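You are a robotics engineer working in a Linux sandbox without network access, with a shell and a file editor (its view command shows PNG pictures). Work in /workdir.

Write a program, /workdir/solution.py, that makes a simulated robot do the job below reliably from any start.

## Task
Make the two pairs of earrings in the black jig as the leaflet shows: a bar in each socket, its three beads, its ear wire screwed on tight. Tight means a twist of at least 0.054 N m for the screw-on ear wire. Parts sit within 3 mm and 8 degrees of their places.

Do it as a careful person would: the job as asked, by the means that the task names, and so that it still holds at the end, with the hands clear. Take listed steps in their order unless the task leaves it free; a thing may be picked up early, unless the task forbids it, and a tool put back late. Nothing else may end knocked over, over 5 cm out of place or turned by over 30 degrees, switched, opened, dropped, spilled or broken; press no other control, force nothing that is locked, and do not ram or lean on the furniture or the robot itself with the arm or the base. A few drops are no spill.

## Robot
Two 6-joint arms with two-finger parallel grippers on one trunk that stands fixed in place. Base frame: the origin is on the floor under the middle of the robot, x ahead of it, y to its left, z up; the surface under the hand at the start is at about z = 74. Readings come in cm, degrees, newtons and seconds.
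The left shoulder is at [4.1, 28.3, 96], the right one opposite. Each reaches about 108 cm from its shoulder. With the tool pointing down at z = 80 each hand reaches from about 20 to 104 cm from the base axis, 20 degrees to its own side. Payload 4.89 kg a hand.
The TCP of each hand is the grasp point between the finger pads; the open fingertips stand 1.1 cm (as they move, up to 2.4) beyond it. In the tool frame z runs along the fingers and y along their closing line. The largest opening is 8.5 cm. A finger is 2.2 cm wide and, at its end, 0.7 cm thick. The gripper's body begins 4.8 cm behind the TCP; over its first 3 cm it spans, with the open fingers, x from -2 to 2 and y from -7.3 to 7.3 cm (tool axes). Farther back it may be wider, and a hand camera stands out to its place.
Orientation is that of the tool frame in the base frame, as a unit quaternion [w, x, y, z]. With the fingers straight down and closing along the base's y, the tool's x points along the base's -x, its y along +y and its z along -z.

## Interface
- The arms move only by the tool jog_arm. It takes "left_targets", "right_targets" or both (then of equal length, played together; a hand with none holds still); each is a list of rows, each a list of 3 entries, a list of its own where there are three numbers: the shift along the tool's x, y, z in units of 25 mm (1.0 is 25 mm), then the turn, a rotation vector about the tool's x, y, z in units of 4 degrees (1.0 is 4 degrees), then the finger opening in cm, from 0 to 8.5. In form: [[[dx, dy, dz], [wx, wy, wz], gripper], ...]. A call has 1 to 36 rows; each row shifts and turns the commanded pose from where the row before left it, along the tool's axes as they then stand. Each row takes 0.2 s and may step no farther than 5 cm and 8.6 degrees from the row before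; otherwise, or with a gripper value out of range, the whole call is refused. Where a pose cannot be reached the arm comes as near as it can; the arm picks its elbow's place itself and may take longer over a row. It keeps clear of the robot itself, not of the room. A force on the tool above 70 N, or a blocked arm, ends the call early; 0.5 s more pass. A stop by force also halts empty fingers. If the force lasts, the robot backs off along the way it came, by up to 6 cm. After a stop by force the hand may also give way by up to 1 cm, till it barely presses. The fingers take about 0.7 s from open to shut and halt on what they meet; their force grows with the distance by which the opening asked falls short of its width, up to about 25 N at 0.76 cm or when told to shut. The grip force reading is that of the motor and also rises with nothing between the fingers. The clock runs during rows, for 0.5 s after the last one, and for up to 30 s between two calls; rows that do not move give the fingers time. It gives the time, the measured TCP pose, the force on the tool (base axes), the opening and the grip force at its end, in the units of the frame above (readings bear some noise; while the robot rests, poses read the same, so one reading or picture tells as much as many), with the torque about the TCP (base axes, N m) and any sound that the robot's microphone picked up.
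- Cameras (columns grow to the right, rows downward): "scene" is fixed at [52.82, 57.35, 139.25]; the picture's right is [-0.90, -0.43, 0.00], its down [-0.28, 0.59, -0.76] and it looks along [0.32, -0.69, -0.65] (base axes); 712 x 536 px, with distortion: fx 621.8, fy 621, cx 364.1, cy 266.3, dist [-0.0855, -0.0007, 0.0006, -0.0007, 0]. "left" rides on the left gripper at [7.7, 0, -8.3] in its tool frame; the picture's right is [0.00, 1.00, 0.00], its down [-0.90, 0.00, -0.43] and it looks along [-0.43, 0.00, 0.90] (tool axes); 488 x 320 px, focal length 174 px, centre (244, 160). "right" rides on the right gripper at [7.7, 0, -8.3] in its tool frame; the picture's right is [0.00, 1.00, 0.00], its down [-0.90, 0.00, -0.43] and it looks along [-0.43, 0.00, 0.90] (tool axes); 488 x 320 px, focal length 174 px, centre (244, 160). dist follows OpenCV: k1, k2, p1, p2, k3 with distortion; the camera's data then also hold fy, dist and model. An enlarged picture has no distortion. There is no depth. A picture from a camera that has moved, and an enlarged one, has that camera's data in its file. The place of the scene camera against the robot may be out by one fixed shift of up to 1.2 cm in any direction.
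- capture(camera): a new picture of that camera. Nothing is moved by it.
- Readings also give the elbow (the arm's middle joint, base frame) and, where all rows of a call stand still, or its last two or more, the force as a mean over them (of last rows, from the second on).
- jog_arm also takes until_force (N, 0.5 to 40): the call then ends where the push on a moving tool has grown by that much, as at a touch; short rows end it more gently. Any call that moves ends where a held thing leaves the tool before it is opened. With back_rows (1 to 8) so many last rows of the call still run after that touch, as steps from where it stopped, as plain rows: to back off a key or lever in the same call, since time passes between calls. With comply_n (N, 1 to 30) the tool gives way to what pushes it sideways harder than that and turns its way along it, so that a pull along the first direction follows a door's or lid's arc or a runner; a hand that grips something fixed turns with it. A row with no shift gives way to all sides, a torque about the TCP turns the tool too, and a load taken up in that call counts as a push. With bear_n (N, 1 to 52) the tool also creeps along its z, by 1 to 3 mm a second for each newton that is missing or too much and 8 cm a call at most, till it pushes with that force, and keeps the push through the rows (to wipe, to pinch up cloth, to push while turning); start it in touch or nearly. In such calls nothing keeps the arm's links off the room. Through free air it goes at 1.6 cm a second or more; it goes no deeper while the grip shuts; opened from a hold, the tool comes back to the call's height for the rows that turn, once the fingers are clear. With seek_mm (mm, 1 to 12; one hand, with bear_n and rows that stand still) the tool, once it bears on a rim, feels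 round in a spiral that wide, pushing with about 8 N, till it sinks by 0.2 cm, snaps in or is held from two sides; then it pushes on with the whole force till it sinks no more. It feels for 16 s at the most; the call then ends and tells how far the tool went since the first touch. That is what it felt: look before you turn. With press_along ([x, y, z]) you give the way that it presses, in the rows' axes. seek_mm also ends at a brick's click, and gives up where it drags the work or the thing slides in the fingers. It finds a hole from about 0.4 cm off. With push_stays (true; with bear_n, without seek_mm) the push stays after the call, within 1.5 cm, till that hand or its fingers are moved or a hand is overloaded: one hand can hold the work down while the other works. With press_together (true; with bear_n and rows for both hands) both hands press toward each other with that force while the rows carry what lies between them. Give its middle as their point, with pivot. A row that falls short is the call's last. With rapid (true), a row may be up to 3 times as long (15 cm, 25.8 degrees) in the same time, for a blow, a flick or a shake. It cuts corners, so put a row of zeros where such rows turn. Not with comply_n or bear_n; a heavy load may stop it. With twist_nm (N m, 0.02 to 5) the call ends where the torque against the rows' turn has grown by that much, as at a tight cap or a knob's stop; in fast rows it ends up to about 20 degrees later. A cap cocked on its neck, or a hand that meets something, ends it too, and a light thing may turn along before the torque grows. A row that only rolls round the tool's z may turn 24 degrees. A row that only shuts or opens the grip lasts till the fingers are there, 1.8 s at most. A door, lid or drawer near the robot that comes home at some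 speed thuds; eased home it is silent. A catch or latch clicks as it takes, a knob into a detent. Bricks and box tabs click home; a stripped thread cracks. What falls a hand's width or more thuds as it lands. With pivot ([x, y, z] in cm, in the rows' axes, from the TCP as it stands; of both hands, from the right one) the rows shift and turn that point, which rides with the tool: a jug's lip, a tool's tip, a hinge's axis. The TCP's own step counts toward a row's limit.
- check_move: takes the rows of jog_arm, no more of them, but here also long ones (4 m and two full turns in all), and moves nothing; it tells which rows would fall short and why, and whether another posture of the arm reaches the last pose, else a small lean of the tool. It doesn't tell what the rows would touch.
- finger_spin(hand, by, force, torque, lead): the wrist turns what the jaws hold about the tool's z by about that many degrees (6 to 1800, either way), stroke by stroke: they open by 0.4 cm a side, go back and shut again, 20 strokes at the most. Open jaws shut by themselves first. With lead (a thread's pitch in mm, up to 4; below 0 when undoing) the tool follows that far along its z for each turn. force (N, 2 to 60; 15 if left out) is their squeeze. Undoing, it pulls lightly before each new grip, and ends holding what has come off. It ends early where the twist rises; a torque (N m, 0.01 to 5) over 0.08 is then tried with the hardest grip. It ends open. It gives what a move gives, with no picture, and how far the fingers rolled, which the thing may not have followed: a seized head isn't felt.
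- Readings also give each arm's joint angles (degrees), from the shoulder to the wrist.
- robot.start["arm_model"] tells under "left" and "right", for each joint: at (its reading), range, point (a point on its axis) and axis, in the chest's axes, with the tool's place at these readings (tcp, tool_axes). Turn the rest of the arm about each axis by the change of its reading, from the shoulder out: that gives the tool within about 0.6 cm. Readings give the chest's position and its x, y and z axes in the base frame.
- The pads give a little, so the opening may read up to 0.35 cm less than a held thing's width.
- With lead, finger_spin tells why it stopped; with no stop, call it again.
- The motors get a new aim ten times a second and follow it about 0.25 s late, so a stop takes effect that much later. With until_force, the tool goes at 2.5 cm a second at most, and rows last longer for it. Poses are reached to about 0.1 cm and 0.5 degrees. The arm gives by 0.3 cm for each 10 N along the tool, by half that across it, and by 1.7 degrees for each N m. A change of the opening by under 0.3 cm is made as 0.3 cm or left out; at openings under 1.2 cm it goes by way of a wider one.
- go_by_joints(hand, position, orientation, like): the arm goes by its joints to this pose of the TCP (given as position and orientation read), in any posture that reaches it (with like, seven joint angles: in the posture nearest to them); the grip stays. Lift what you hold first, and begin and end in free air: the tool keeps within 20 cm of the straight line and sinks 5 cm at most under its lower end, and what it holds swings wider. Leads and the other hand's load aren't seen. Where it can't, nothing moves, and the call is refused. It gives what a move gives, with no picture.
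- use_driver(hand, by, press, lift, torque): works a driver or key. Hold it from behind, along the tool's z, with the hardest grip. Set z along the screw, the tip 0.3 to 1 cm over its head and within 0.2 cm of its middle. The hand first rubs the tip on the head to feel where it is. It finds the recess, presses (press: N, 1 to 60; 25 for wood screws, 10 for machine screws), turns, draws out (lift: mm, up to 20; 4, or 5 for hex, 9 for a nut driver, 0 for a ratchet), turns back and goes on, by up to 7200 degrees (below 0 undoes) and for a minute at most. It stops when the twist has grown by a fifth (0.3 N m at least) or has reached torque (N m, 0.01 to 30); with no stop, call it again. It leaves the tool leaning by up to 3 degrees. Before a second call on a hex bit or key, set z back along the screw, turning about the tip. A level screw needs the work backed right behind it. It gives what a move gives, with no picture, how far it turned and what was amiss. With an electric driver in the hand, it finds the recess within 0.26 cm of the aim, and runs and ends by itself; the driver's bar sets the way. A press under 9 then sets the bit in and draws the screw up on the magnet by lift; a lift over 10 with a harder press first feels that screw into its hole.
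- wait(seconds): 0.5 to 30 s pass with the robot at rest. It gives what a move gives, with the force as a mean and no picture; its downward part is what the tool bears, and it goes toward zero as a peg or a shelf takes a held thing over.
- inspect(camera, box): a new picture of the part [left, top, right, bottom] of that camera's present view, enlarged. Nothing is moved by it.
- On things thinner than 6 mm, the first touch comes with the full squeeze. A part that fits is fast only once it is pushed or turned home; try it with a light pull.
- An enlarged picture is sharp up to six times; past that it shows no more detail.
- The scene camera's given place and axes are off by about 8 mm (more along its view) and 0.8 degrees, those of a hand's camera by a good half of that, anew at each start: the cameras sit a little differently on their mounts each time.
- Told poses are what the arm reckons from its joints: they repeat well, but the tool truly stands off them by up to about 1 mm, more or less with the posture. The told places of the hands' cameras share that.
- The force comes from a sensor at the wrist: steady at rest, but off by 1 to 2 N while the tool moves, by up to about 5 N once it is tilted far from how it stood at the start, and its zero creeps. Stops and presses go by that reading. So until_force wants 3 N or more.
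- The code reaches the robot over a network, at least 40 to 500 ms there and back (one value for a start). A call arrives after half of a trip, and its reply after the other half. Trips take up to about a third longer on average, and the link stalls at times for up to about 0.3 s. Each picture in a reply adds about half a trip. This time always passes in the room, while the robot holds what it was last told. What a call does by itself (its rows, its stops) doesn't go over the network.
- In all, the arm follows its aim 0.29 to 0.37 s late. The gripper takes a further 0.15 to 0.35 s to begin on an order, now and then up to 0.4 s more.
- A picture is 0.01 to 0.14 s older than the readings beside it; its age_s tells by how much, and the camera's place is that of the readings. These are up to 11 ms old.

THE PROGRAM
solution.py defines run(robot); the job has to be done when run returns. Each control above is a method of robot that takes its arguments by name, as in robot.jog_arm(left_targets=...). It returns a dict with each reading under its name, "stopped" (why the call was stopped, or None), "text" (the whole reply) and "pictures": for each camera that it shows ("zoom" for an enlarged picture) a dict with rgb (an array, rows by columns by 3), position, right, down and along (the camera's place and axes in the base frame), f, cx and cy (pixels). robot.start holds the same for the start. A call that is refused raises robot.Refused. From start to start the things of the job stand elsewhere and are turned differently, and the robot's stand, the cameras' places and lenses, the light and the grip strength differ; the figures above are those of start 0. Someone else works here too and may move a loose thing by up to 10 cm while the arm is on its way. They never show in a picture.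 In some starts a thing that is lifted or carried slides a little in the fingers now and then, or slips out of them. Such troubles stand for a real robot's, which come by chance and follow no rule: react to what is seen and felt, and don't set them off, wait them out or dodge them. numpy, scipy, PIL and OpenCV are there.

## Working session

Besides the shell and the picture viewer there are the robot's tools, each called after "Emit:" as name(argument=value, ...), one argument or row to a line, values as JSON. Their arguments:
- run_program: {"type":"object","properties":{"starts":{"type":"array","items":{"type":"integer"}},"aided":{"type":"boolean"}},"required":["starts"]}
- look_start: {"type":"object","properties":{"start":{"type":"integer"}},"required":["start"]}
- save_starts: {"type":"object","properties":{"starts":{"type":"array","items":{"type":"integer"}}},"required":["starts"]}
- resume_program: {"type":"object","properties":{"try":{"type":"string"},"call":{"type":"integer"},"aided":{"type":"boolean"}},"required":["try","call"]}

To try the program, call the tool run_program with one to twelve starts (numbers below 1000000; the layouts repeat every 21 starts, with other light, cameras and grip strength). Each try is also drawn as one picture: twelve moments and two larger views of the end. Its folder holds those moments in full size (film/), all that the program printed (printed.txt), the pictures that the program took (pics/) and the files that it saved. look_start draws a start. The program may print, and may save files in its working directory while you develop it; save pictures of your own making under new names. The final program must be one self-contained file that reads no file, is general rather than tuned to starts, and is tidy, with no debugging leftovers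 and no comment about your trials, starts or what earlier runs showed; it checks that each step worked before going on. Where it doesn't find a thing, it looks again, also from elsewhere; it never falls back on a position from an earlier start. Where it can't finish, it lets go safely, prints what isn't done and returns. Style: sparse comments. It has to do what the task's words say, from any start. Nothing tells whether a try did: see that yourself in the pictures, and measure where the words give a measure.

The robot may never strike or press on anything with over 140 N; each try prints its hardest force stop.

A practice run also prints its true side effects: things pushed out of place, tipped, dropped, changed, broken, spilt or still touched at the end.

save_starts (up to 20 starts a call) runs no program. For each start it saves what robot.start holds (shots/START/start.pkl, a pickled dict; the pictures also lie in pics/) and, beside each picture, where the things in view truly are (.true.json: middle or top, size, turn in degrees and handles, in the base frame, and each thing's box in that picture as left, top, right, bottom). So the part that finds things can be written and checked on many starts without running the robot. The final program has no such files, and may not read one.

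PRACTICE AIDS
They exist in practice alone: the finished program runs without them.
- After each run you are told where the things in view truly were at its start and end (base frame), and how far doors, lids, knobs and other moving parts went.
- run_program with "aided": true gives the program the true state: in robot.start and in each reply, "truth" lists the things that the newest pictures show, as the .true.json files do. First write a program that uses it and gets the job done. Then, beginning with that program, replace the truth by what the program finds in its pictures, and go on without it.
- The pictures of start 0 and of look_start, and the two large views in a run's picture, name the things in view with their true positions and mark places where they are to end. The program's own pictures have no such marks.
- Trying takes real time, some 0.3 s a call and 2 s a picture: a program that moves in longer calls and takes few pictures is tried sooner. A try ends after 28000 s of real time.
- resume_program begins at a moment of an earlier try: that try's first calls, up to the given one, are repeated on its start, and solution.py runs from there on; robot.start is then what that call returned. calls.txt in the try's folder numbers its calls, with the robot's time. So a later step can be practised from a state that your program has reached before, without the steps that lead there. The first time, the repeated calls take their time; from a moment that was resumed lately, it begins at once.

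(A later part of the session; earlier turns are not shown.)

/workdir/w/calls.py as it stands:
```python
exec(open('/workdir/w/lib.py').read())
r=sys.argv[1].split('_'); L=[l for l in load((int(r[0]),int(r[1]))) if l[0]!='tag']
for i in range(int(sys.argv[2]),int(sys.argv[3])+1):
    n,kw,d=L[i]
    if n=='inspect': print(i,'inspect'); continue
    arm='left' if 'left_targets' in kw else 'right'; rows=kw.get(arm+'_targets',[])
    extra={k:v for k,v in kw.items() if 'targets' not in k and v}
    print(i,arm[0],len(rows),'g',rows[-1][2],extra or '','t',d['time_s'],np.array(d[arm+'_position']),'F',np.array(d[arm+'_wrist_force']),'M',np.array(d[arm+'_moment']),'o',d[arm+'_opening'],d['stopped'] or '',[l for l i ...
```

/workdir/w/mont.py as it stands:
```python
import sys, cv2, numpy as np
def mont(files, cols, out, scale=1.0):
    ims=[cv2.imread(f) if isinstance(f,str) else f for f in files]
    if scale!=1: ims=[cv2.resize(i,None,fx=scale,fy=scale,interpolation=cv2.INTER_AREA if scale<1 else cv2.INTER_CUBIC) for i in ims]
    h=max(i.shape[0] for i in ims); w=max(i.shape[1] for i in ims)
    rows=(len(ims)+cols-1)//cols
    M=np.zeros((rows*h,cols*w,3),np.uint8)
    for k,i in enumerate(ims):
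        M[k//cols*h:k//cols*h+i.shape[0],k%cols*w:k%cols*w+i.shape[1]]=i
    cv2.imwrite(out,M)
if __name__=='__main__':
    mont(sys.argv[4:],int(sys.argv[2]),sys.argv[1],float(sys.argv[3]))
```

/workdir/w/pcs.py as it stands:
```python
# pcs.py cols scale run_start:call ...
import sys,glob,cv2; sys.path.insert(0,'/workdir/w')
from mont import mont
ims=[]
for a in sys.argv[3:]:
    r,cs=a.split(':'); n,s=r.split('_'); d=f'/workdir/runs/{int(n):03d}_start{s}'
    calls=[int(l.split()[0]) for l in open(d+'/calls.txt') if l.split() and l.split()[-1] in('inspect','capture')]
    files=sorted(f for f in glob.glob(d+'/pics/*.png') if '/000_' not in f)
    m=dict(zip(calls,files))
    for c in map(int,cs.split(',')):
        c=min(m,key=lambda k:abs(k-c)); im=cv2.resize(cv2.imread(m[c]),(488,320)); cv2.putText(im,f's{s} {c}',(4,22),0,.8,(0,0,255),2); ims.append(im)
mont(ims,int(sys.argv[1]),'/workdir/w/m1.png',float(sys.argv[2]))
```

Emit:
run_program(
  starts=[1,3,11,12,13,19,24,34,5,7,14,33],
  aided=true,
)

```text
start 1: the program ran to its end; ended at 393 s after 245 calls; force stops 0; side effects: none; picture: runs/033_start1/film.png
truly, at the start (base frame, cm): earring bar middle [89.7, 13.3, 77.6], turned -90.0 degrees; chunky pink bicone middle [82.5, 25.6, 75.6], turned -67.0 degrees; silver rondelle middle [80.8, 15.3, 75.2], turned 168.0 degrees; chunky pink bicone middle [75.8, 8.9, 75.6], turned 162.0 degrees; earring bar middle [89.7, 17.9, 77.6], turned -90.0 degrees; chunky pink bicone middle [68.4, 11.3, 75.6], turned -66.0 degrees; silver rondelle middle [92.1, 28.7, 74.4], turned 95.0 degrees; chunky pink bicone middle [69.4, 23.2, 75.6], turned -105.0 degrees; earring bar middle [89.7, -13.7, 77.6], turned -90.0 degrees; chunky purple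 bicone middle [70.8, -11.5, 75.6], turned -95.0 degrees; silver rondelle middle [65.5, -5.7, 74.4], turned -31.0 degrees; chunky teal bicone middle [65.4, 0.5, 74.8], turned 106.0 degrees; earring bar middle [89.7, -18.3, 77.6], turned -90.0 degrees; chunky purple bicone middle [78.5, -21.5, 75.6], turned -166.0 degrees; silver rondelle middle [92.9, -28.9, 74.4], turned 143.0 degrees; chunky teal bicone middle [84.1, -33.7, 74.8], turned 103.0 degrees
truly, at the end (base frame, cm): earring bar middle [89.7, 13.3, 77.6], turned -90.0 degrees; chunky pink bicone middle [82.5, 25.6, 75.6], turned -67.0 degrees; silver rondelle middle [80.8, 15.3, 75.2], turned 162.0 degrees; chunky pink bicone middle [77.1, 9.0, 75.5], turned 94.0 degrees; earring bar middle [89.7, 17.9, 77.6], turned -90.0 degrees; chunky pink bicone middle [68.4, 11.3, 75.6], turned -66.0 degrees; silver rondelle middle [92.1, 28.7, 74.4], turned 95.0 degrees; chunky pink bicone middle [69.4, 23.2, 75.6], turned -106.0 degrees; earring bar middle [89.7, -13.7, 77.6], turned -90.0 degrees; chunky purple bicone middle [70.8, -11.5, 75.6], turned -96.0 degrees; silver rondelle middle [65.4, -5.7, 74.4], turned -31.0 degrees; chunky teal bicone middle [65.4, 0.4, 74.8], turned 105.0 degrees; earring bar middle [89.7, -18.3, 77.6], turned -90.0 degrees; chunky purple bicone middle [78.5, -21.5, 75.6], turned -166.0 degrees; silver rondelle middle [93.0, -28.9, 74.4], turned 143.0 degrees; chunky teal bicone middle [84.2, -33.7, 74.8], turned 102.0 degrees
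18 cal left [84.14 -0.3  76.56] -0.24 [-0.01 -0.15  0.29 -0.02  0.04 -0.47] 0.99
35 cal right [84.26 -0.22 76.48] -0.11 [-0.13  0.03  0.59 -0.16  0.14  0.11] 1.0
92 WIRE ('wire', array([-13.59,   3.32,  -1.1 ]), array([ 0.17, -0.98,  0.  ]), array([-0.98, -0.17, -0.12])) 2.95
99 TROUBLE the fingers did not close on the wire
99 WIRE ('wire', array([-15.6 ,  17.44,  -1.13]), array([-0.27,  0.96,  0.01]), array([ 0.94,  0.27, -0.22])) 2.96
101 drag wire left [-0.01  0.03  0.02] [1.8 0.  0. ] [ 0.2 -0.4  0.4]
102 dragged [ 1.75 -0.09  0.19] [-0.69 -2.1   3.7 ] None
111 AFTER None None
234 PART ('pink', array([-8.42,  9.06, -0.89]), array([-0.,  0.,  1.]), array([0.9 , 0.45, 0.  ]))
238 drag pink left [-0.05  0.03  0.03] [1.8 0.  0. ] [ 0.1 -0.6  0.8]
239 dragged [ 1.78  0.05 -0.03] [-0.7 -0.7  3.8] None
244 AFTER ('pink', array([-7.16,  9.14, -0.97]), array([1.  , 0.07, 0.  ]), array([ 0.03, -0.38, -0.92]))
calls 246 real 375 cpu 30

start 3: the program ran to its end; ended at 370 s after 253 calls; force stops 0; side effects: none; picture: runs/033_start3/film.png
truly, at the start (base frame, cm): earring bar middle [89.7, 8.3, 77.6], turned -90.0 degrees; chunky pink bicone middle [65.5, 6.2, 74.8], turned -173.0 degrees; silver rondelle middle [70.4, -11.7, 75.2], turned 64.0 degrees; chunky pink bicone middle [71.4, 23.6, 74.8], turned 163.0 degrees; earring bar middle [89.7, 12.9, 77.6], turned -90.0 degrees; chunky pink bicone middle [71.2, -1.3, 75.6], turned 91.0 degrees; silver rondelle middle [78.9, 14.6, 75.2], turned -147.0 degrees; chunky pink bicone middle [69.0, 2.8, 75.6], turned 79.0 degrees; earring bar middle [89.7, -18.7, 77.6], turned -90.0 degrees; chunky purple bicone middle [65.2, -2.3, 74.8], turned -175.0 degrees; silver rondelle middle [81.9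, 11.5, 75.2], turned 67.0 degrees; chunky teal bicone middle [75.8, 10.1, 75.6], turned 34.0 degrees; earring bar middle [89.7, -23.3, 77.6], turned -90.0 degrees; chunky purple bicone middle [79.5, -29.1, 75.6], turned -90.0 degrees; silver rondelle middle [69.0, -16.9, 75.2], turned -76.0 degrees; chunky teal bicone middle [77.7, -34.1, 74.8], turned -116.0 degrees
truly, at the end (base frame, cm): earring bar middle [89.7, 8.3, 77.6], turned -90.0 degrees; chunky pink bicone middle [65.5, 6.2, 74.8], turned -173.0 degrees; silver rondelle middle [70.4, -11.7, 75.2], turned 68.0 degrees; chunky pink bicone middle [71.4, 23.6, 74.8], turned 163.0 degrees; earring bar middle [89.7, 12.9, 77.6], turned -90.0 degrees; chunky pink bicone middle [71.3, -1.2, 75.6], turned 90.0 degrees; silver rondelle middle [78.8, 14.6, 75.2], turned -145.0 degrees; chunky pink bicone middle [69.0, 2.8, 75.6], turned 79.0 degrees; earring bar middle [89.7, -18.7, 77.6], turned -90.0 degrees; chunky purple bicone middle [63.4, -2.2, 74.8], turned -175.0 degrees; silver rondelle middle [81.9, 11.5, 75.2], turned 62.0 degrees; chunky teal bicone middle [75.7, 10.2, 75.6], turned 31.0 degrees; earring bar middle [89.7, -23.3, 77.6], turned -90.0 degrees; chunky purple bicone middle [79.5, -29.1, 75.6], turned -90.0 degrees; silver rondelle middle [69.0, -16.9, 75.2], turned -70.0 degrees; chunky teal bicone middle [77.7, -34.1, 74.8], turned -116.0 degrees
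18 cal left [84.18 -5.12 76.56] -0.1 [-0.08 -0.35  0.36 -0.33  0.32  0.42] 0.97
35 cal right [84.25 -5.16 76.48] -0.17 [ 0.24 -0.06 -0.41 -0.05  0.26 -0.35] 0.98
90 WIRE ('wire', array([-16.09, -25.12,  -1.26]), array([ 0.33,  0.94, -0.02]), array([ 0.94, -0.33,  0.05])) 1.05
99 TROUBLE the fingers did not close on the wire
99 WIRE ('wire', array([-18.92,  18.99,  -1.92]), array([-0.15, -0.99,  0.02]), array([-0.97,  0.15, -0.21])) 2.97
103 drag wire left [ 0.05 -0.01  0.01] [-1.27  1.27  0.  ] [ 0.8 -0.9  1.5]
104 dragged [-1.28  1.3  -0.13] [ 1.3 -1.4  0.3] None
109 AFTER None None
109 WIRE ('wire', array([-16.26,   3.74,  -1.15]), array([-0.  ,  1.  , -0.02]), array([ 0.98, -0.  , -0.17])) None
114 drag wire right [ 0.02 -0.09  0.07] [1.56 0.9  0.  ] [ 0.7 -1.4  0.7]
115 dragged [ 1.57  0.83 -0.11] [ 0.  -1.7  0. ] None
120 AFTER ('wire', array([-16.31,   3.76,  -1.13]), array([-0.05,  1.  ,  0.  ]), array([ 0.99,  0.05, -0.15])) None
243 PART ('purple', array([-18.95,   2.86,  -1.69]), array([-0.,  0.,  1.]), array([1. , 0.1, 0. ]))
246 drag purple right [-0.03 -0.01  0.09] [-1.8  0.   0. ] [ 0.9 -0.7  1.1]
247 dragged [-1.8   0.05  0.08] [ 1.9  -1.49  3.7 ] None
252 AFTER ('purple', array([-20.71,   2.94,  -1.73]), array([-0.,  0.,  1.]), array([1.  , 0.09, 0.  ]))
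calls 254 real 368 cpu 32

start 11: the program ran to its end; ended at 315 s after 218 calls; force stops 0; side effects: none; picture: runs/033_start11/film.png
truly, at the start (base frame, cm): earring bar middle [89.7, 8.3, 77.6], turned -90.0 degrees; chunky pink bicone middle [62.5, 2.7, 74.7], turned -108.0 degrees; silver rondelle middle [68.5, -14.7, 75.2], turned -177.0 degrees; chunky pink bicone middle [84.9, 9.7, 75.6], turned 168.0 degrees; earring bar middle [89.7, 12.9, 77.6], turned -90.0 degrees; chunky pink bicone middle [77.9, -15.1, 75.6], turned -56.0 degrees; silver rondelle middle [69.9, -20.8, 75.2], turned 89.0 degrees; chunky pink bicone middle [69.9, 10.8, 75.6], turned -165.0 degrees; earring bar middle [89.7, -18.7, 77.6], turned -90.0 degrees; chunky purple bicone middle [70.3, -4.4, 75.6], turned 28.0 degrees; silver rondelle middle [71.6, -23.7, 75.2], turned 59.0 degrees; chunky teal bicone middle [65.3, -7.9, 74.8], turned 152.0 degrees; earring bar middle [89.7, -23.3, 77.6], turned -90.0 degrees; chunky purple bicone middle [72.1, -34.2, 74.8], turned -59.0 degrees; silver rondelle middle [71.0, 2.3, 75.2], turned 13.0 degrees; chunky teal bicone middle [83.7, -30.1, 75.6], turned 141.0 degrees
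truly, at the end (base frame, cm): earring bar middle [89.7, 8.3, 77.6], turned -90.0 degrees; chunky pink bicone middle [62.5, 2.7, 74.7], turned -108.0 degrees; silver rondelle middle [68.5, -14.6, 75.2], turned -139.0 degrees; chunky pink bicone middle [84.9, 9.7, 75.6], turned 168.0 degrees; earring bar middle [89.7, 12.9, 77.6], turned -90.0 degrees; chunky pink bicone middle [78.6, -14.1, 75.5], turned -35.0 degrees; silver rondelle middle [70.0, -20.8, 75.2], turned 97.0 degrees; chunky pink bicone middle [69.9, 10.8, 75.6], turned -165.0 degrees; earring bar middle [89.7, -18.7, 77.6], turned -90.0 degrees; chunky purple bicone middle [70.3, -4.4, 75.6], turned 28.0 degrees; silver rondelle middle [71.8, -23.7, 75.2], turned 51.0 degrees; chunky teal bicone middle [65.3, -7.8, 74.8], turned 152.0 degrees; earring bar middle [89.7, -23.3, 77.6], turned -90.0 degrees; chunky purple bicone middle [72.2, -34.1, 74.8], turned -59.0 degrees; silver rondelle middle [71.0, 2.3, 75.2], turned 8.0 degrees; chunky teal bicone middle [83.7, -30.1, 75.6], turned 141.0 degrees
18 cal left [84.17 -5.27 76.59] 0.21 [-0.19  0.51 -0.01  0.16 -0.17  0.75] 0.98
35 cal right [84.23 -5.16 76.48] 0.12 [ 0.09 -0.02  0.32  0.01 -0.01 -0.09] 0.98
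209 PART ('pink', array([-6.33, -9.9 , -0.89]), array([0., 0., 1.]), array([ 0.98, -0.2 , -0.  ]))
211 drag pink right [ 0.03 -0.04  0.14] [1.27 1.27 0.  ] [-0.1  0.4  1.2]
212 dragged [1.25 1.28 0.09] [-1.3  0.4  3. ] None
217 AFTER ('pink', array([-5.61, -8.87, -0.99]), array([0.56, 0.83, 0.01]), array([-0.32,  0.22, -0.92]))
calls 219 real 330 cpu 26

start 12: the program ran to its end; ended at 453 s after 248 calls; force stops 0; side effects: none; picture: runs/033_start12/film.png
truly, at the start (base frame, cm): earring bar middle [61.7, 4.7, 77.6], turned 0.0 degrees; chunky pink bicone middle [69.7, -12.9, 75.6], turned 65.0 degrees; silver rondelle middle [63.4, -14.0, 75.2], turned -1.0 degrees; chunky pink bicone middle [85.1, -8.1, 75.6], turned 102.0 degrees; earring bar middle [57.1, 4.7, 77.6], turned 0.0 degrees; chunky pink bicone middle [62.7, -9.5, 75.6], turned 71.0 degrees; silver rondelle middle [53.8, -13.2, 75.2], turned 148.0 degrees; chunky pink bicone middle [46.4, -0.7, 74.8], turned -94.0 degrees; earring bar middle [88.7, 4.7, 77.6], turned 0.0 degrees; chunky purple bicone middle [90.1, -17.1, 75.6], turned 81.0 degrees; silver rondelle middle [63.0, -6.1, 75.2], turned -115.0 degrees; chunky teal bicone middle [94.9, -19.7, 74.8], turned 64.0 degrees; earring bar middle [93.3, 4.7, 77.6], turned 0.0 degrees; chunky purple bicone middle [107.0, -9.3, 74.8], turned -60.0 degrees; silver rondelle middle [86.0, -15.7, 75.2], turned -142.0 degrees; chunky teal bicone middle [98.5, -11.6, 75.6], turned -57.0 degrees
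truly, at the end (base frame, cm): earring bar middle [61.7, 4.7, 77.6], turned 0.0 degrees; chunky pink bicone middle [69.7, -12.9, 75.6], turned 65.0 degrees; silver rondelle middle [63.4, -14.0, 75.2], turned -2.0 degrees; chunky pink bicone middle [85.2, -7.3, 75.5], turned 126.0 degrees; earring bar middle [57.1, 4.7, 77.6], turned 0.0 degrees; chunky pink bicone middle [62.7, -9.5, 75.6], turned 71.0 degrees; silver rondelle middle [53.8, -13.2, 75.2], turned 144.0 degrees; chunky pink bicone middle [46.4, -0.7, 74.8], turned -94.0 degrees; earring bar middle [88.7, 4.7, 77.6], turned 0.0 degrees; chunky purple bicone middle [90.1, -17.0, 75.6], turned 81.0 degrees; silver rondelle middle [63.0, -6.1, 75.2], turned -114.0 degrees; chunky teal bicone middle [94.9, -19.7, 74.8], turned 64.0 degrees; earring bar middle [93.3, 4.7, 77.6], turned 0.0 degrees; chunky purple bicone middle [107.0, -9.2, 74.8], turned -60.0 degrees; silver rondelle middle [85.9, -15.7, 75.2], turned -157.0 degrees; chunky teal bicone middle [98.5, -11.5, 75.6], turned -57.0 degrees
18 cal left [75.27 -0.88 76.52] 89.79 [-0.2  -0.44  0.11 -0.34  0.07 -0.23] 0.99
35 cal right [75.14 -0.75 76.5 ] 90.0 [ 0.6   0.34 -0.02  0.26  0.22 -0.17] 0.98
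96 WIRE ('wire', array([ -9.31, -11.86,  -1.11]), array([-0.05, -1.  ,  0.01]), array([-1.  ,  0.05,  0.02])) 2.96
103 picked 3.04
108 laid ('wire', array([-11.96,  -2.99,  -1.14]), array([-0.  ,  1.  ,  0.01]), array([ 1.  , -0.  ,  0.01]))
112 AFTER ('wire', array([-11.83,  -2.98,  -1.1 ]), array([-0.  ,  1.  ,  0.03]), array([ 1.  ,  0.01, -0.05])) (np.float64(4.5), True)
112 WIRE ('wire', array([ 7.32, 28.13, -1.9 ]), array([-0.68,  0.73,  0.04]), array([ 0.72,  0.67, -0.18])) 1.05
115 drag wire right [-0.04 -0.03  0.04] [0.  1.8 0. ] [0.  0.  1.6]
116 dragged [ 0.02  1.83 -0.09] [-0.2 -0.   0.4] None
122 AFTER ('wire', array([ 7.31, 28.13, -1.91]), array([-0.68,  0.73,  0.04]), array([ 0.73,  0.69, -0.06])) (np.float64(2.9), False)
239 PART ('pink', array([-7.27, -9.89, -0.91]), array([0., 0., 1.]), array([ 0.98,  0.21, -0.  ]))
241 drag pink right [ 0.07 -0.05  0.11] [1.8 0.  0. ] [-0.2  0.9  1.7]
242 dragged [ 1.81 -0.01  0.03] [-0.5  1.   1.2] None
247 AFTER ('pink', array([-6.49, -9.95, -0.92]), array([0.82, 0.  , 0.58]), array([ 0.53,  0.39, -0.75]))
calls 249 real 419 cpu 34

start 13: the program ran to its end; ended at 315 s after 242 calls; force stops 0; side effects: none; picture: runs/033_start13/film.png
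truly, at the start (base frame, cm): earring bar middle [89.7, 13.3, 77.6], turned -90.0 degrees; chunky pink bicone middle [70.3, 2.9, 75.6], turned 139.0 degrees; silver rondelle middle [65.4, -13.4, 74.4], turned 165.0 degrees; chunky pink bicone middle [93.8, 28.5, 74.8], turned 163.0 degrees; earring bar middle [89.7, 17.9, 77.6], turned -90.0 degrees; chunky pink bicone middle [69.8, 17.9, 75.6], turned 144.0 degrees; silver rondelle middle [72.2, -10.6, 75.2], turned 58.0 degrees; chunky pink bicone middle [73.4, 21.1, 75.6], turned 37.0 degrees; earring bar middle [89.7, -13.7, 77.6], turned -90.0 degrees; chunky purple bicone middle [70.4, -17.1, 75.6], turned -151.0 degrees; silver rondelle middle [84.4, -17.5, 75.2], turned 67.0 degrees; chunky teal bicone middle [62.7, 14.3, 74.7], turned -161.0 degrees; earring bar middle [89.7, -18.3, 77.6], turned -90.0 degrees; chunky purple bicone middle [71.4, -22.8, 75.6], turned -91.0 degrees; silver rondelle middle [81.5, -15.3, 75.2], turned 25.0 degrees; chunky teal bicone middle [89.1, -34.1, 74.8], turned 15.0 degrees
truly, at the end (base frame, cm): earring bar middle [89.7, 13.3, 77.6], turned -90.0 degrees; chunky pink bicone middle [70.4, 3.0, 75.6], turned 139.0 degrees; silver rondelle middle [65.4, -13.5, 74.4], turned 164.0 degrees; chunky pink bicone middle [93.8, 28.5, 74.8], turned 163.0 degrees; earring bar middle [89.7, 17.9, 77.6], turned -90.0 degrees; chunky pink bicone middle [70.6, 17.7, 75.5], turned 140.0 degrees; silver rondelle middle [72.3, -10.7, 75.2], turned 55.0 degrees; chunky pink bicone middle [73.4, 21.1, 75.6], turned 37.0 degrees; earring bar middle [89.7, -13.7, 77.6], turned -90.0 degrees; chunky purple bicone middle [70.4, -17.1, 75.6], turned -152.0 degrees; silver rondelle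 middle [84.4, -17.5, 75.2], turned 59.0 degrees; chunky teal bicone middle [62.7, 14.3, 74.7], turned -161.0 degrees; earring bar middle [89.7, -18.3, 77.6], turned -90.0 degrees; chunky purple bicone middle [71.4, -22.9, 75.6], turned -91.0 degrees; silver rondelle middle [81.5, -15.3, 75.2], turned 20.0 degrees; chunky teal bicone middle [89.1, -34.1, 74.8], turned 15.0 degrees
18 cal left [84.28 -0.17 76.57] -0.0 [ 0.4   0.17 -0.51  0.27 -0.3   0.92] 0.98
35 cal right [84.23 -0.26 76.51] 0.04 [ 0.19  0.05  0.22 -0.37  0.3   0.74] 0.96
92 WIRE ('wire', array([-18.34,  -5.93,  -1.91]), array([ 0.38, -0.92,  0.02]), array([-0.9 , -0.37, -0.23])) None
96 drag wire right [ 0.01 -0.02  0.05] [-1.8  0.   0. ] [-0.5 -0.3  1.9]
97 dragged [-1.8  -0.07 -0.21] [-0.8  0.2  0.6] None
102 AFTER ('wire', array([-18.3 ,  -5.9 ,  -1.95]), array([ 0.33, -0.94,  0.02]), array([-0.93, -0.33, -0.16])) None
102 WIRE ('wire', array([-18.45,   7.59,  -1.77]), array([0.7 , 0.52, 0.5 ]), array([ 0.57, -0.82,  0.06])) 2.84
106 drag wire left [0.02 0.02 0.07] [-1.8  0.   0. ] [-0.5  0.3  0.2]
107 dragged [-1.81  0.01 -0.16] [ 0.2  0.3 -0.2] None
112 AFTER ('wire', array([-19.15,   7.26,  -2.03]), array([0., 0., 1.]), array([-0.17, -0.99,  0.  ])) None
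233 PART ('pink', array([-14.42,  18.11,  -0.94]), array([0., 0., 1.]), array([ 0.99,  0.15, -0.  ]))
235 drag pink left [0.01 0.03 0.14] [1.8 0.  0. ] [ 0.2 -0.3  0.3]
236 dragged [ 1.84 -0.07  0.13] [-0.9 -1.3  4.5] None
241 AFTER ('pink', array([-13.62,  17.92,  -0.98]), array([ 0.82, -0.06,  0.57]), array([ 0.56,  0.35, -0.75]))
calls 243 real 322 cpu 30

start 19: the program ran to its end; ended at 349 s after 234 calls; force stops 0; side effects: none; picture: runs/033_start19/film.png
truly, at the start (base frame, cm): earring bar middle [89.7, 3.3, 77.6], turned -90.0 degrees; chunky pink bicone middle [85.6, -23.7, 75.6], turned -94.0 degrees; silver rondelle middle [65.4, -12.4, 74.4], turned 149.0 degrees; chunky pink bicone middle [68.4, -19.6, 75.6], turned -43.0 degrees; earring bar middle [89.7, 7.9, 77.6], turned -90.0 degrees; chunky pink bicone middle [83.6, 3.0, 75.6], turned -43.0 degrees; silver rondelle middle [85.6, 7.2, 75.2], turned 134.0 degrees; chunky pink bicone middle [68.9, 8.6, 75.6], turned -178.0 degrees; earring bar middle [89.7, -23.7, 77.6], turned -90.0 degrees; chunky purple bicone middle [62.9, -34.2, 74.7], turned 137.0 degrees; silver rondelle middle [65.9, -25.1, 74.4], turned 60.0 degrees; chunky teal bicone middle [73.7, -29.7, 75.6], turned -48.0 degrees; earring bar middle [89.7, -28.3, 77.6], turned -90.0 degrees; chunky purple bicone middle [89.5, -43.9, 74.8], turned -137.0 degrees; silver rondelle middle [68.9, -2.3, 75.2], turned -18.0 degrees; chunky teal bicone middle [71.6, -34.6, 75.6], turned -56.0 degrees
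truly, at the end (base frame, cm): earring bar middle [89.7, 3.3, 77.6], turned -90.0 degrees; chunky pink bicone middle [85.6, -23.7, 75.6], turned -94.0 degrees; silver rondelle middle [65.5, -12.5, 74.4], turned 162.0 degrees; chunky pink bicone middle [69.0, -20.3, 75.5], turned -2.0 degrees; earring bar middle [89.7, 7.9, 77.6], turned -90.0 degrees; chunky pink bicone middle [83.6, 3.0, 75.6], turned -43.0 degrees; silver rondelle middle [85.7, 7.3, 75.2], turned 142.0 degrees; chunky pink bicone middle [68.9, 8.6, 75.6], turned -178.0 degrees; earring bar middle [89.7, -23.7, 77.6], turned -90.0 degrees; chunky purple bicone middle [63.0, -34.3, 74.7], turned 136.0 degrees; silver rondelle middle [65.9, -25.1, 74.4], turned 60.0 degrees; chunky teal bicone middle [73.7, -29.8, 75.6], turned -48.0 degrees; earring bar middle [89.7, -28.3, 77.6], turned -90.0 degrees; chunky purple bicone middle [89.4, -43.9, 74.8], turned -138.0 degrees; silver rondelle middle [68.9, -2.4, 75.2], turned -21.0 degrees; chunky teal bicone middle [71.6, -34.6, 75.6], turned -57.0 degrees
18 cal left [ 84.21 -10.16  76.64] 0.04 [ 0.12 -0.17  0.13 -0.08 -0.01  0.11] 0.98
35 cal right [ 84.22 -10.25  76.45] -0.01 [-0.14  0.43  0.27 -0.13 -0.62 -0.74] 0.98
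93 WIRE ('wire', array([-18.73,  11.26,  -1.91]), array([-0.04, -1.  , -0.03]), array([-0.99,  0.05, -0.12])) 2.97
97 drag wire left [ 0.14 -0.05 -0.04] [-1.8  0.   0. ] [-0.4 -0.3  0.5]
98 dragged [-1.66  0.   -0.03] [2.2 2.3 4.2] None
103 AFTER ('wire', array([-19.09,  11.09,  -1.93]), array([-0.03, -1.  , -0.  ]), array([-0.99,  0.03, -0.1 ])) (np.float64(1.9), False)
225 PART ('pink', array([-15.77,  -9.4 ,  -0.9 ]), array([-0., -0.,  1.]), array([0.68, 0.73, 0.  ]))
227 drag pink right [-0.01 -0.06  0.13] [1.8 0.  0. ] [0.3 0.3 0.9]
228 dragged [1.83 0.03 0.15] [-1.3  0.5  4.9] None
233 AFTER None
calls 235 real 358 cpu 33

start 24: the program ran to its end; ended at 433 s after 251 calls; force stops 0; side effects: none; picture: runs/033_start24/film.png
truly, at the start (base frame, cm): earring bar middle [89.7, 8.3, 77.6], turned -90.0 degrees; chunky pink bicone middle [65.5, 6.2, 74.8], turned -173.0 degrees; silver rondelle middle [70.4, -11.7, 75.2], turned 64.0 degrees; chunky pink bicone middle [71.4, 23.6, 74.8], turned 163.0 degrees; earring bar middle [89.7, 12.9, 77.6], turned -90.0 degrees; chunky pink bicone middle [71.2, -1.3, 75.6], turned 91.0 degrees; silver rondelle middle [78.9, 14.6, 75.2], turned -147.0 degrees; chunky pink bicone middle [69.0, 2.8, 75.6], turned 79.0 degrees; earring bar middle [89.7, -18.7, 77.6], turned -90.0 degrees; chunky purple bicone middle [65.2, -2.3, 74.8], turned -175.0 degrees; silver rondelle middle [81.9, 11.5, 75.2], turned 67.0 degrees; chunky teal bicone middle [75.8, 10.1, 75.6], turned 34.0 degrees; earring bar middle [89.7, -23.3, 77.6], turned -90.0 degrees; chunky purple bicone middle [79.5, -29.1, 75.6], turned -90.0 degrees; silver rondelle middle [69.0, -16.9, 75.2], turned -76.0 degrees; chunky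 teal bicone middle [77.7, -34.1, 74.8], turned -116.0 degrees
truly, at the end (base frame, cm): earring bar middle [89.7, 8.3, 77.6], turned -90.0 degrees; chunky pink bicone middle [63.7, 6.2, 74.8], turned -173.0 degrees; silver rondelle middle [70.4, -11.7, 75.2], turned 70.0 degrees; chunky pink bicone middle [71.4, 23.6, 74.8], turned 163.0 degrees; earring bar middle [89.7, 12.9, 77.6], turned -90.0 degrees; chunky pink bicone middle [71.2, -1.2, 75.6], turned 91.0 degrees; silver rondelle middle [78.9, 14.6, 75.2], turned -155.0 degrees; chunky pink bicone middle [69.0, 2.8, 75.6], turned 79.0 degrees; earring bar middle [89.7, -18.7, 77.6], turned -90.0 degrees; chunky purple bicone middle [65.2, -2.3, 74.8], turned -175.0 degrees; silver rondelle middle [81.9, 11.5, 75.2], turned 61.0 degrees; chunky teal bicone middle [75.8, 10.1, 75.6], turned 33.0 degrees; earring bar middle [89.7, -23.3, 77.6], turned -90.0 degrees; chunky purple bicone middle [79.4, -29.1, 75.6], turned -91.0 degrees; silver rondelle middle [69.0, -17.0, 75.2], turned -73.0 degrees; chunky teal bicone middle [77.7, -34.2, 74.8], turned -116.0 degrees
18 cal left [84.25 -5.25 76.58] 0.05 [ 0.24 -0.18  0.16 -0.21  0.19 -0.16] 0.98
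35 cal right [84.14 -5.17 76.51] -0.53 [ 0.13 -0.2   0.72 -0.64 -0.05  0.81] 0.99
94 WIRE ('wire', array([-18.87,  19.05,  -1.92]), array([-0.13, -0.99,  0.  ]), array([-0.96,  0.13, -0.25])) 2.95
100 picked 3.05
105 laid ('wire', array([-9.5 , -3.01, -1.18]), array([-0.98,  0.18,  0.  ]), array([ 0.17,  0.95, -0.25]))
110 AFTER ('wire', array([-9.37, -3.11, -1.09]), array([-0.98,  0.17,  0.05]), array([ 0.15,  0.97, -0.21])) (np.float64(4.3), True)
110 WIRE ('wire', array([-16.28,   3.64,  -1.13]), array([-0.  ,  1.  , -0.02]), array([ 0.98,  0.  , -0.19])) 2.96
113 drag wire right [ 0.04 -0.05  0.06] [1.56 0.9  0.  ] [-0.   0.1  0.9]
114 dragged [ 1.6   0.85 -0.11] [0.3 0.1 0.5] None
119 AFTER ('wire', array([-16.31,   3.68,  -1.06]), array([-0.02,  1.  ,  0.02]), array([ 0.98,  0.02, -0.21])) (np.float64(7.1), False)
242 PART ('pink', array([-18.67,  11.43,  -1.71]), array([-0., -0.,  1.]), array([0.99, 0.13, 0.  ]))
244 drag pink left [ 0.05 -0.05  0.08] [-1.8  0.   0. ] [-0.3  0.6  0.1]
245 dragged [-1.72 -0.05  0.08] [ 1.7 -0.3  3.2] None
250 AFTER ('pink', array([-20.48,  11.43,  -1.68]), array([-0., -0.,  1.]), array([0.62, 0.79, 0.  ]))
calls 252 real 393 cpu 33

start 34: the program ran to its end; ended at 414 s after 246 calls; force stops 0; side effects: none; picture: runs/033_start34/film.png
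truly, at the start (base frame, cm): earring bar middle [89.7, 13.3, 77.6], turned -90.0 degrees; chunky pink bicone middle [70.3, 2.9, 75.6], turned 139.0 degrees; silver rondelle middle [65.4, -13.4, 74.4], turned 165.0 degrees; chunky pink bicone middle [93.8, 28.5, 74.8], turned 163.0 degrees; earring bar middle [89.7, 17.9, 77.6], turned -90.0 degrees; chunky pink bicone middle [69.8, 17.9, 75.6], turned 144.0 degrees; silver rondelle middle [72.2, -10.6, 75.2], turned 58.0 degrees; chunky pink bicone middle [73.4, 21.1, 75.6], turned 37.0 degrees; earring bar middle [89.7, -13.7, 77.6], turned -90.0 degrees; chunky purple bicone middle [70.4, -17.1, 75.6], turned -151.0 degrees; silver rondelle middle [84.4, -17.5, 75.2], turned 67.0 degrees; chunky teal bicone middle [62.7, 14.3, 74.7], turned -161.0 degrees; earring bar middle [89.7, -18.3, 77.6], turned -90.0 degrees; chunky purple bicone middle [71.4, -22.8, 75.6], turned -91.0 degrees; silver rondelle middle [81.5, -15.3, 75.2], turned 25.0 degrees; chunky teal bicone middle [89.1, -34.1, 74.8], turned 15.0 degrees
truly, at the end (base frame, cm): earring bar middle [89.7, 13.3, 77.6], turned -90.0 degrees; chunky pink bicone middle [71.1, 2.7, 75.5], turned 134.0 degrees; silver rondelle middle [65.4, -13.4, 74.4], turned 140.0 degrees; chunky pink bicone middle [93.8, 28.5, 74.8], turned 163.0 degrees; earring bar middle [89.7, 17.9, 77.6], turned -90.0 degrees; chunky pink bicone middle [69.8, 17.9, 75.6], turned 144.0 degrees; silver rondelle middle [72.2, -10.6, 75.2], turned 56.0 degrees; chunky pink bicone middle [73.4, 21.1, 75.6], turned 37.0 degrees; earring bar middle [89.7, -13.7, 77.6], turned -90.0 degrees; chunky purple bicone middle [70.4, -17.1, 75.6], turned -151.0 degrees; silver rondelle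 middle [84.3, -17.3, 75.2], turned 83.0 degrees; chunky teal bicone middle [62.8, 14.3, 74.7], turned -161.0 degrees; earring bar middle [89.7, -18.3, 77.6], turned -90.0 degrees; chunky purple bicone middle [71.5, -22.8, 75.6], turned -91.0 degrees; silver rondelle middle [81.5, -15.4, 75.2], turned 25.0 degrees; chunky teal bicone middle [89.1, -34.1, 74.8], turned 14.0 degrees
18 cal left [84.24 -0.3  76.53] 0.04 [-0.3   0.31  0.23 -0.15 -0.11 -0.08] 0.98
35 cal right [84.18 -0.16 76.51] -0.14 [ 0.16  0.53  0.08 -0.32 -0.35  0.5 ] 0.97
96 WIRE ('wire', array([-18.28,  -6.  ,  -1.93]), array([ 0.39, -0.92, -0.01]), array([-0.92, -0.39, -0.06])) None
100 drag wire right [0.06 0.   0.11] [-1.8  0.   0. ] [-0.2  0.2  0.5]
101 dragged [-1.78 -0.02 -0.31] [-0.   0.4 -0.5] None
106 AFTER ('wire', array([-18.3 ,  -5.96,  -1.9 ]), array([ 0.34, -0.94,  0.02]), array([-0.93, -0.34, -0.15])) None
106 WIRE ('wire', array([-18.39,   7.59,  -1.79]), array([0.69, 0.5 , 0.52]), array([ 0.61, -0.79, -0.05])) 2.85
110 drag wire left [-0.02  0.01  0.06] [-1.8  0.   0. ] [1.  0.5 0.9]
111 dragged [-1.83  0.04 -0.14] [ 0.9 -0.1  0.2] None
116 AFTER ('wire', array([-19.26,   7.29,  -1.98]), array([ 0., -0.,  1.]), array([ 0.22, -0.97, -0.  ])) None
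237 PART ('pink', array([-13.89,   3.08,  -0.86]), array([-0., -0.,  1.]), array([0.66, 0.75, 0.  ]))
239 drag pink left [0.06 0.02 0.04] [1.8 0.  0. ] [ 0.8 -0.   0.2]
240 dragged [ 1.83 -0.07  0.04] [-0.6  0.   4.1] None
245 AFTER ('pink', array([-13.13,   2.88,  -0.93]), array([ 0.8 , -0.15,  0.58]), array([ 0.6 ,  0.28, -0.75]))
calls 247 real 382 cpu 36

start 5: the program ran to its end; ended at 411 s after 249 calls; force stops 0; side effects: none; picture: runs/033_start5/film.png
truly, at the start (base frame, cm): earring bar middle [89.7, 3.3, 77.6], turned -90.0 degrees; chunky pink bicone middle [73.1, 0.5, 75.6], turned 75.0 degrees; silver rondelle middle [81.2, 13.5, 75.2], turned -9.0 degrees; chunky pink bicone middle [77.1, 6.9, 75.6], turned 31.0 degrees; earring bar middle [89.7, 7.9, 77.6], turned -90.0 degrees; chunky pink bicone middle [90.6, 18.6, 74.8], turned -52.0 degrees; silver rondelle middle [71.2, 15.4, 75.2], turned 150.0 degrees; chunky pink bicone middle [78.8, 2.7, 75.6], turned 117.0 degrees; earring bar middle [89.7, -23.7, 77.6], turned -90.0 degrees; chunky purple bicone middle [70.4, -7.5, 75.6], turned 112.0 degrees; silver rondelle middle [70.7, -17.8, 75.2], turned -67.0 degrees; chunky teal bicone middle [78.9, -0.8, 75.6], turned 50.0 degrees; earring bar middle [89.7, -28.3, 77.6], turned -90.0 degrees; chunky purple bicone middle [83.6, -32.6, 75.6], turned -13.0 degrees; silver rondelle middle [83.6, -22.6, 75.2], turned -127.0 degrees; chunky teal bicone middle [72.9, -43.9, 74.8], turned 168.0 degrees
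truly, at the end (base frame, cm): earring bar middle [89.7, 3.3, 77.6], turned -90.0 degrees; chunky pink bicone middle [73.1, 0.5, 75.6], turned 75.0 degrees; silver rondelle middle [81.3, 13.4, 75.2], turned -8.0 degrees; chunky pink bicone middle [77.1, 6.9, 75.6], turned 31.0 degrees; earring bar middle [89.7, 7.9, 77.6], turned -90.0 degrees; chunky pink bicone middle [90.6, 18.6, 74.8], turned -52.0 degrees; silver rondelle middle [71.2, 15.4, 75.2], turned 154.0 degrees; chunky pink bicone middle [78.9, 2.7, 75.6], turned 117.0 degrees; earring bar middle [89.7, -23.7, 77.6], turned -90.0 degrees; chunky purple bicone middle [70.4, -7.5, 75.6], turned 112.0 degrees; silver rondelle middle [70.7, -17.8, 75.2], turned -58.0 degrees; chunky teal bicone middle [77.7, -0.3, 75.5], turned 67.0 degrees; earring bar middle [89.7, -28.3, 77.6], turned -90.0 degrees; chunky purple bicone middle [83.6, -32.6, 75.6], turned -14.0 degrees; silver rondelle middle [83.5, -22.6, 75.2], turned -127.0 degrees; chunky teal bicone middle [72.9, -44.0, 74.8], turned 168.0 degrees
18 cal left [ 84.21 -10.18  76.48] 0.19 [-0.17  0.19 -0.05  0.13 -0.19 -0.75] 0.99
35 cal right [ 84.15 -10.16  76.48] -0.07 [ 0.21  0.1  -0.36  0.2  -0.17 -0.11] 0.97
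98 WIRE ('wire', array([-18.46,  16.34,  -1.88]), array([-0.01, -1.  ,  0.03]), array([-0.97,  0.  , -0.25])) 2.97
104 picked 3.07
109 laid ('wire', array([-9.46, -2.99, -1.24]), array([-0.98, -0.18,  0.02]), array([-0.18,  0.95, -0.25]))
114 AFTER ('wire', array([-9.45, -3.19, -1.12]), array([-0.99, -0.15,  0.05]), array([-0.16,  0.96, -0.22])) (np.float64(4.6), True)
237 PART ('teal', array([-5.29,  9.38, -0.87]), array([-0., -0.,  1.]), array([1.  , 0.08, 0.  ]))
241 drag teal left [0.03 0.03 0.06] [-1.56  0.9   0.  ] [-0.5  1.2  0.1]
242 dragged [-1.58  0.9   0.02] [-0.4 -0.3  2.8] None
248 AFTER ('teal', array([-6.48,  9.84, -0.95]), array([ 0.92, -0.38,  0.01]), array([-0.13, -0.35, -0.93]))
calls 250 real 377 cpu 34

start 7: the program ran to its end; ended at 341 s after 242 calls; force stops 0; side effects: none; picture: runs/033_start7/film.png
truly, at the start (base frame, cm): earring bar middle [89.7, 13.3, 77.6], turned -90.0 degrees; chunky pink bicone middle [61.4, -5.6, 74.7], turned 117.0 degrees; silver rondelle middle [73.2, 17.5, 75.2], turned 154.0 degrees; chunky pink bicone middle [69.7, -0.5, 75.6], turned -49.0 degrees; earring bar middle [89.7, 17.9, 77.6], turned -90.0 degrees; chunky pink bicone middle [76.4, 28.4, 74.8], turned 128.0 degrees; silver rondelle middle [76.5, 8.9, 75.2], turned -114.0 degrees; chunky pink bicone middle [70.6, 24.3, 75.6], turned -93.0 degrees; earring bar middle [89.7, -13.7, 77.6], turned -90.0 degrees; chunky purple bicone middle [65.3, -13.7, 74.8], turned 87.0 degrees; silver rondelle middle [69.6, -15.0, 75.2], turned -109.0 degrees; chunky teal bicone middle [72.9, 7.1, 75.6], turned 151.0 degrees; earring bar middle [89.7, -18.3, 77.6], turned -90.0 degrees; chunky purple bicone middle [81.3, -33.6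, 74.8], turned -67.0 degrees; silver rondelle middle [75.5, -13.7, 75.2], turned 110.0 degrees; chunky teal bicone middle [75.4, -21.8, 75.6], turned 136.0 degrees
truly, at the end (base frame, cm): earring bar middle [89.7, 13.3, 77.6], turned -90.0 degrees; chunky pink bicone middle [62.6, -5.5, 74.7], turned 86.0 degrees; silver rondelle middle [78.2, 23.1, 75.2], turned 152.0 degrees; chunky pink bicone middle [69.7, -0.5, 75.6], turned -49.0 degrees; earring bar middle [89.7, 17.9, 77.6], turned -90.0 degrees; chunky pink bicone middle [76.4, 28.4, 74.8], turned 128.0 degrees; silver rondelle middle [76.5, 8.9, 75.2], turned -123.0 degrees; chunky pink bicone middle [70.6, 24.3, 75.6], turned -93.0 degrees; earring bar middle [89.7, -13.7, 77.6], turned -90.0 degrees; chunky purple bicone middle [65.3, -13.7, 74.8], turned 87.0 degrees; silver rondelle middle [69.6, -15.0, 75.2], turned -109.0 degrees; chunky teal bicone middle [72.9, 7.1, 75.6], turned 151.0 degrees; earring bar middle [89.7, -18.3, 77.6], turned -90.0 degrees; chunky purple bicone middle [81.3, -33.6, 74.8], turned -67.0 degrees; silver rondelle middle [75.5, -13.7, 75.2], turned 111.0 degrees; chunky teal bicone middle [75.4, -21.7, 75.6], turned 136.0 degrees
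18 cal left [84.2  -0.18 76.36] 0.43 [-0.1  -0.5  -0.66 -0.2   0.26  0.81] 0.99
35 cal right [84.19 -0.21 76.51] 0.25 [ 0.    0.57 -0.42  0.18  0.03 -0.38] 0.98
94 WIRE ('wire', array([-15.72,   7.18,  -1.1 ]), array([0.09, 1.  , 0.03]), array([ 0.97, -0.08, -0.24])) 2.97
100 picked 3.04
105 laid ('wire', array([-9.51, -3.09, -1.16]), array([-0.  ,  1.  ,  0.03]), array([ 0.97,  0.01, -0.24]))
110 AFTER ('wire', array([-9.52, -3.19, -1.08]), array([0.01, 1.  , 0.03]), array([ 0.97, -0.01, -0.26])) (np.float64(4.2), True)
233 PART ('pink', array([-22.78,  -5.25,  -1.74]), array([0.79, 0.19, 0.58]), array([ 0.43,  0.5 , -0.75]))
235 drag pink right [0.03 0.01 0.02] [1.8 0.  0. ] [-0.2 -0.7  1.5]
236 dragged [1.94 0.03 0.09] [-0.3  1.1  4.3] None
241 AFTER ('pink', array([-21.61,  -5.2 ,  -1.74]), array([-0.8 , -0.14,  0.58]), array([-0.47, -0.46, -0.76]))
calls 243 real 347 cpu 31

start 14: the program ran to its end; ended at 292 s after 235 calls; force stops 0; side effects: none; picture: runs/033_start14/film.png
truly, at the start (base frame, cm): earring bar middle [89.7, 13.3, 77.6], turned -90.0 degrees; chunky pink bicone middle [72.6, 28.6, 74.8], turned 98.0 degrees; silver rondelle middle [76.6, -10.7, 75.2], turned -25.0 degrees; chunky pink bicone middle [84.1, 12.5, 75.6], turned 58.0 degrees; earring bar middle [89.7, 17.9, 77.6], turned -90.0 degrees; chunky pink bicone middle [71.6, 6.7, 75.6], turned 8.0 degrees; silver rondelle middle [70.7, 10.7, 75.2], turned 118.0 degrees; chunky pink bicone middle [78.5, 8.8, 75.6], turned -161.0 degrees; earring bar middle [89.7, -13.7, 77.6], turned -90.0 degrees; chunky purple bicone middle [69.2, -9.4, 75.6], turned -124.0 degrees; silver rondelle middle [70.1, -4.8, 75.2], turned 111.0 degrees; chunky teal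 bicone middle [62.5, 0.2, 74.8], turned -5.0 degrees; earring bar middle [89.7, -18.3, 77.6], turned -90.0 degrees; chunky purple bicone middle [72.4, -23.7, 75.6], turned 3.0 degrees; silver rondelle middle [65.4, -15.9, 74.4], turned 0.0 degrees; chunky teal bicone middle [72.6, -32.5, 74.7], turned 162.0 degrees
truly, at the end (base frame, cm): earring bar middle [89.7, 13.3, 77.6], turned -90.0 degrees; chunky pink bicone middle [72.6, 28.6, 74.8], turned 98.0 degrees; silver rondelle middle [76.6, -10.8, 75.2], turned -24.0 degrees; chunky pink bicone middle [83.1, 11.8, 75.5], turned 124.0 degrees; earring bar middle [89.7, 17.9, 77.6], turned -90.0 degrees; chunky pink bicone middle [71.6, 6.7, 75.6], turned 8.0 degrees; silver rondelle middle [70.6, 10.6, 75.2], turned 114.0 degrees; chunky pink bicone middle [78.5, 8.8, 75.6], turned -161.0 degrees; earring bar middle [89.7, -13.7, 77.6], turned -90.0 degrees; chunky purple bicone middle [69.2, -9.4, 75.6], turned -124.0 degrees; silver rondelle middle [76.9, -5.0, 75.2], turned 128.0 degrees; chunky teal bicone middle [62.5, 0.1, 74.8], turned -5.0 degrees; earring bar middle [89.7, -18.3, 77.6], turned -90.0 degrees; chunky purple bicone middle [72.4, -23.7, 75.6], turned 2.0 degrees; silver rondelle middle [65.4, -15.9, 74.4], turned 0.0 degrees; chunky teal bicone middle [72.7, -32.5, 74.7], turned 161.0 degrees
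18 cal left [84.2  -0.19 76.55] 0.01 [ 0.1  -0.27  0.12  0.16 -0.15  1.03] 0.99
35 cal right [84.2 -0.2 76.4] -0.17 [ 0.41 -0.1   0.6  -0.62 -0.53  0.11] 0.99
90 WIRE ('wire', array([-15.85, -17.25,  -0.97]), array([ 0.03, -1.  , -0.05]), array([-0.99, -0.02, -0.14])) 2.98
94 drag wire right [ 0.1  -0.05  0.03] [1.8 0.  0. ] [ 0.1 -0.1  1.5]
95 dragged [1.84 0.02 0.  ] [-0.3  1.3  3. ] None
104 AFTER None None
225 PART ('pink', array([-0.14, 12.74, -0.91]), array([-0., -0.,  1.]), array([0.98, 0.22, 0.  ]))
228 drag pink left [-0.   -0.02  0.16] [-1.56 -0.9   0.  ] [-0.4 -0.7  1.6]
229 dragged [-1.55 -0.87  0.1 ] [ 0.3 -0.7  2.2] None
234 AFTER ('pink', array([-1.18, 12.01, -0.95]), array([0.82, 0.57, 0.01]), array([-0.21,  0.32, -0.93]))
calls 236 real 320 cpu 31

start 33: the program ran to its end; ended at 377 s after 246 calls; force stops 0; side effects: none; picture: runs/033_start33/film.png
truly, at the start (base frame, cm): earring bar middle [61.7, 4.7, 77.6], turned 0.0 degrees; chunky pink bicone middle [69.7, -12.9, 75.6], turned 65.0 degrees; silver rondelle middle [63.4, -14.0, 75.2], turned -1.0 degrees; chunky pink bicone middle [85.1, -8.1, 75.6], turned 102.0 degrees; earring bar middle [57.1, 4.7, 77.6], turned 0.0 degrees; chunky pink bicone middle [62.7, -9.5, 75.6], turned 71.0 degrees; silver rondelle middle [53.8, -13.2, 75.2], turned 148.0 degrees; chunky pink bicone middle [46.4, -0.7, 74.8], turned -94.0 degrees; earring bar middle [88.7, 4.7, 77.6], turned 0.0 degrees; chunky purple bicone middle [90.1, -17.1, 75.6], turned 81.0 degrees; silver rondelle middle [63.0, -6.1, 75.2], turned -115.0 degrees; chunky teal bicone middle [94.9, -19.7, 74.8], turned 64.0 degrees; earring bar middle [93.3, 4.7, 77.6], turned 0.0 degrees; chunky purple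 bicone middle [107.0, -9.3, 74.8], turned -60.0 degrees; silver rondelle middle [86.0, -15.7, 75.2], turned -142.0 degrees; chunky teal bicone middle [98.5, -11.6, 75.6], turned -57.0 degrees
truly, at the end (base frame, cm): earring bar middle [61.7, 4.7, 77.6], turned 0.0 degrees; chunky pink bicone middle [69.7, -12.9, 75.6], turned 65.0 degrees; silver rondelle middle [63.4, -14.0, 75.2], turned -7.0 degrees; chunky pink bicone middle [78.5, -8.8, 75.5], turned 76.0 degrees; earring bar middle [57.1, 4.7, 77.6], turned 0.0 degrees; chunky pink bicone middle [62.7, -9.5, 75.6], turned 71.0 degrees; silver rondelle middle [53.9, -13.3, 75.2], turned 141.0 degrees; chunky pink bicone middle [46.4, -0.7, 74.8], turned -94.0 degrees; earring bar middle [88.7, 4.7, 77.6], turned 0.0 degrees; chunky purple bicone middle [90.1, -17.0, 75.6], turned 80.0 degrees; silver rondelle middle [62.9, -6.1, 75.2], turned -113.0 degrees; chunky teal bicone middle [94.9, -19.7, 74.8], turned 64.0 degrees; earring bar middle [93.3, 4.7, 77.6], turned 0.0 degrees; chunky purple bicone middle [107.0, -9.3, 74.8], turned -60.0 degrees; silver rondelle middle [85.9, -15.7, 75.2], turned -147.0 degrees; chunky teal bicone middle [98.5, -11.6, 75.6], turned -58.0 degrees
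18 cal left [75.27 -0.79 76.48] 89.89 [ 0.09 -0.41 -0.07 -0.01 -0.13 -1.41] 1.0
35 cal right [75.17 -0.8  76.47] 89.92 [ 0.1  -0.29  0.14  0.48 -0.07  0.04] 1.0
96 WIRE ('wire', array([ -9.29, -11.85,  -1.09]), array([-0.04, -1.  ,  0.01]), array([-1.  ,  0.04, -0.01])) 2.96
103 picked 3.05
108 laid ('wire', array([-9.49, -3.15,  0.15]), array([-0.,  1.,  0.]), array([ 1.  ,  0.  , -0.01]))
112 AFTER ('wire', array([-9.63, -2.99, -1.13]), array([0.02, 1.  , 0.05]), array([ 0.99, -0.03,  0.15])) (np.float64(4.4), True)
112 WIRE ('wire', array([ 7.39, 28.12, -1.94]), array([-0.68,  0.73,  0.03]), array([ 0.7 ,  0.66, -0.27])) 1.05
115 drag wire right [ 0.04 -0.06  0.09] [0.  1.8 0. ] [-0.4  0.4  1.1]
116 dragged [ 0.07  1.77 -0.08] [-0.1  0.2 -0.2] None
122 AFTER ('wire', array([ 7.39, 28.25, -1.88]), array([-0.68,  0.73,  0.02]), array([ 0.72,  0.67, -0.17])) (np.float64(3.0), False)
calls 247 real 366 cpu 33
```

```bash
cd /workdir; awk '$1>=92 && $1<=100' runs/033_start1/notes.txt | cut -c1-150;  awk '$1>=90 && $1<=99' runs/033_start3/notes.txt | cut -c1-150; python3 w/calls.py 33_33 103 108; python3 w/pcs.py 4 .8 33_1:94,104,106,108 33_3:93,106,108,119
```

```text
92   ex rondelle 0.92 [ 7.79 28.93 -2.08] 0
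92 spot [ 7.7 28.9] None rondelle
92 WIRE ('wire', array([-13.59,   3.32,  -1.1 ]), array([ 0.17, -0.98,  0.  ]), array([-0.98, -0.17, -0.12])) 2.95
94   re wire 0.88 [-0.02 -0.03 -0.  ] 0
97 grip wire left 1.16 [ 0.05 -0.01  0.4 ]
99 TROUBLE the fingers did not close on the wire
99 WIRE ('wire', array([-15.6 ,  17.44,  -1.13]), array([-0.27,  0.96,  0.01]), array([ 0.94,  0.27, -0.22])) 2.96
90   ex rondelle 0.59 [-12.44  23.13  -0.94] 92
90   ex wire 0.79 [-12.29  22.92  -1.1 ] 88
90 spot [-12.9  23.2] None wire
90 WIRE ('wire', array([-16.09, -25.12,  -1.26]), array([ 0.33,  0.94, -0.02]), array([ 0.94, -0.33,  0.05])) 1.05
93   re wire 0.87 [0.01 0.02 0.  ] 0
97 grip wire right 0.07 [ 0.05 -0.02  0.03]
99 TROUBLE the fingers did not close on the wire
99 WIRE ('wire', array([-18.92,  18.99,  -1.92]), array([-0.15, -0.99,  0.02]), array([-0.97,  0.15, -0.21])) 2.97
103 r 1 g 0.0  t 150.4 [ 88.09 -10.57  79.85] F [-0.5 -0.2 -0.6] M [ 0.03 -0.07  0.01] o 3.05  
104 r 29 g 0.0  t 157.3 [77.15 -9.9  79.87] F [ 0.1 -0.5  0.2] M [0.09 0.03 0.01] o 3.05  
105 r 1 g 0.0  t 158.2 [77.15 -9.95 78.57] F [ 0.3 -1.2  3.3] M [ 0.14 -0.07 -0.01] o 3.05  
106 r 11 g 0.0 {'until_force': 4} t 159.6 [77.26 -9.91 78.56] F [-0.2 -0.9  1.3] M [ 0.1  -0.08  0.  ] o 3.05 stopped in row 4 (right hand): the force on the tool changed by as much as was asked; the commanded pose now lies on the row's line, as far along as the tool got 
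107 r 1 g 4.65  t 161.0 [77.13 -9.88 78.56] F [-0.3 -0.3 -0.1] M [ 0.05 -0.03 -0.02] o 4.68  
108 r 4 g 4.65  t 162.6 [77.11 -9.88 80.53] F [-0.7 -0.7 -0.6] M [ 0.12 -0.12 -0.02] o 4.68  
```

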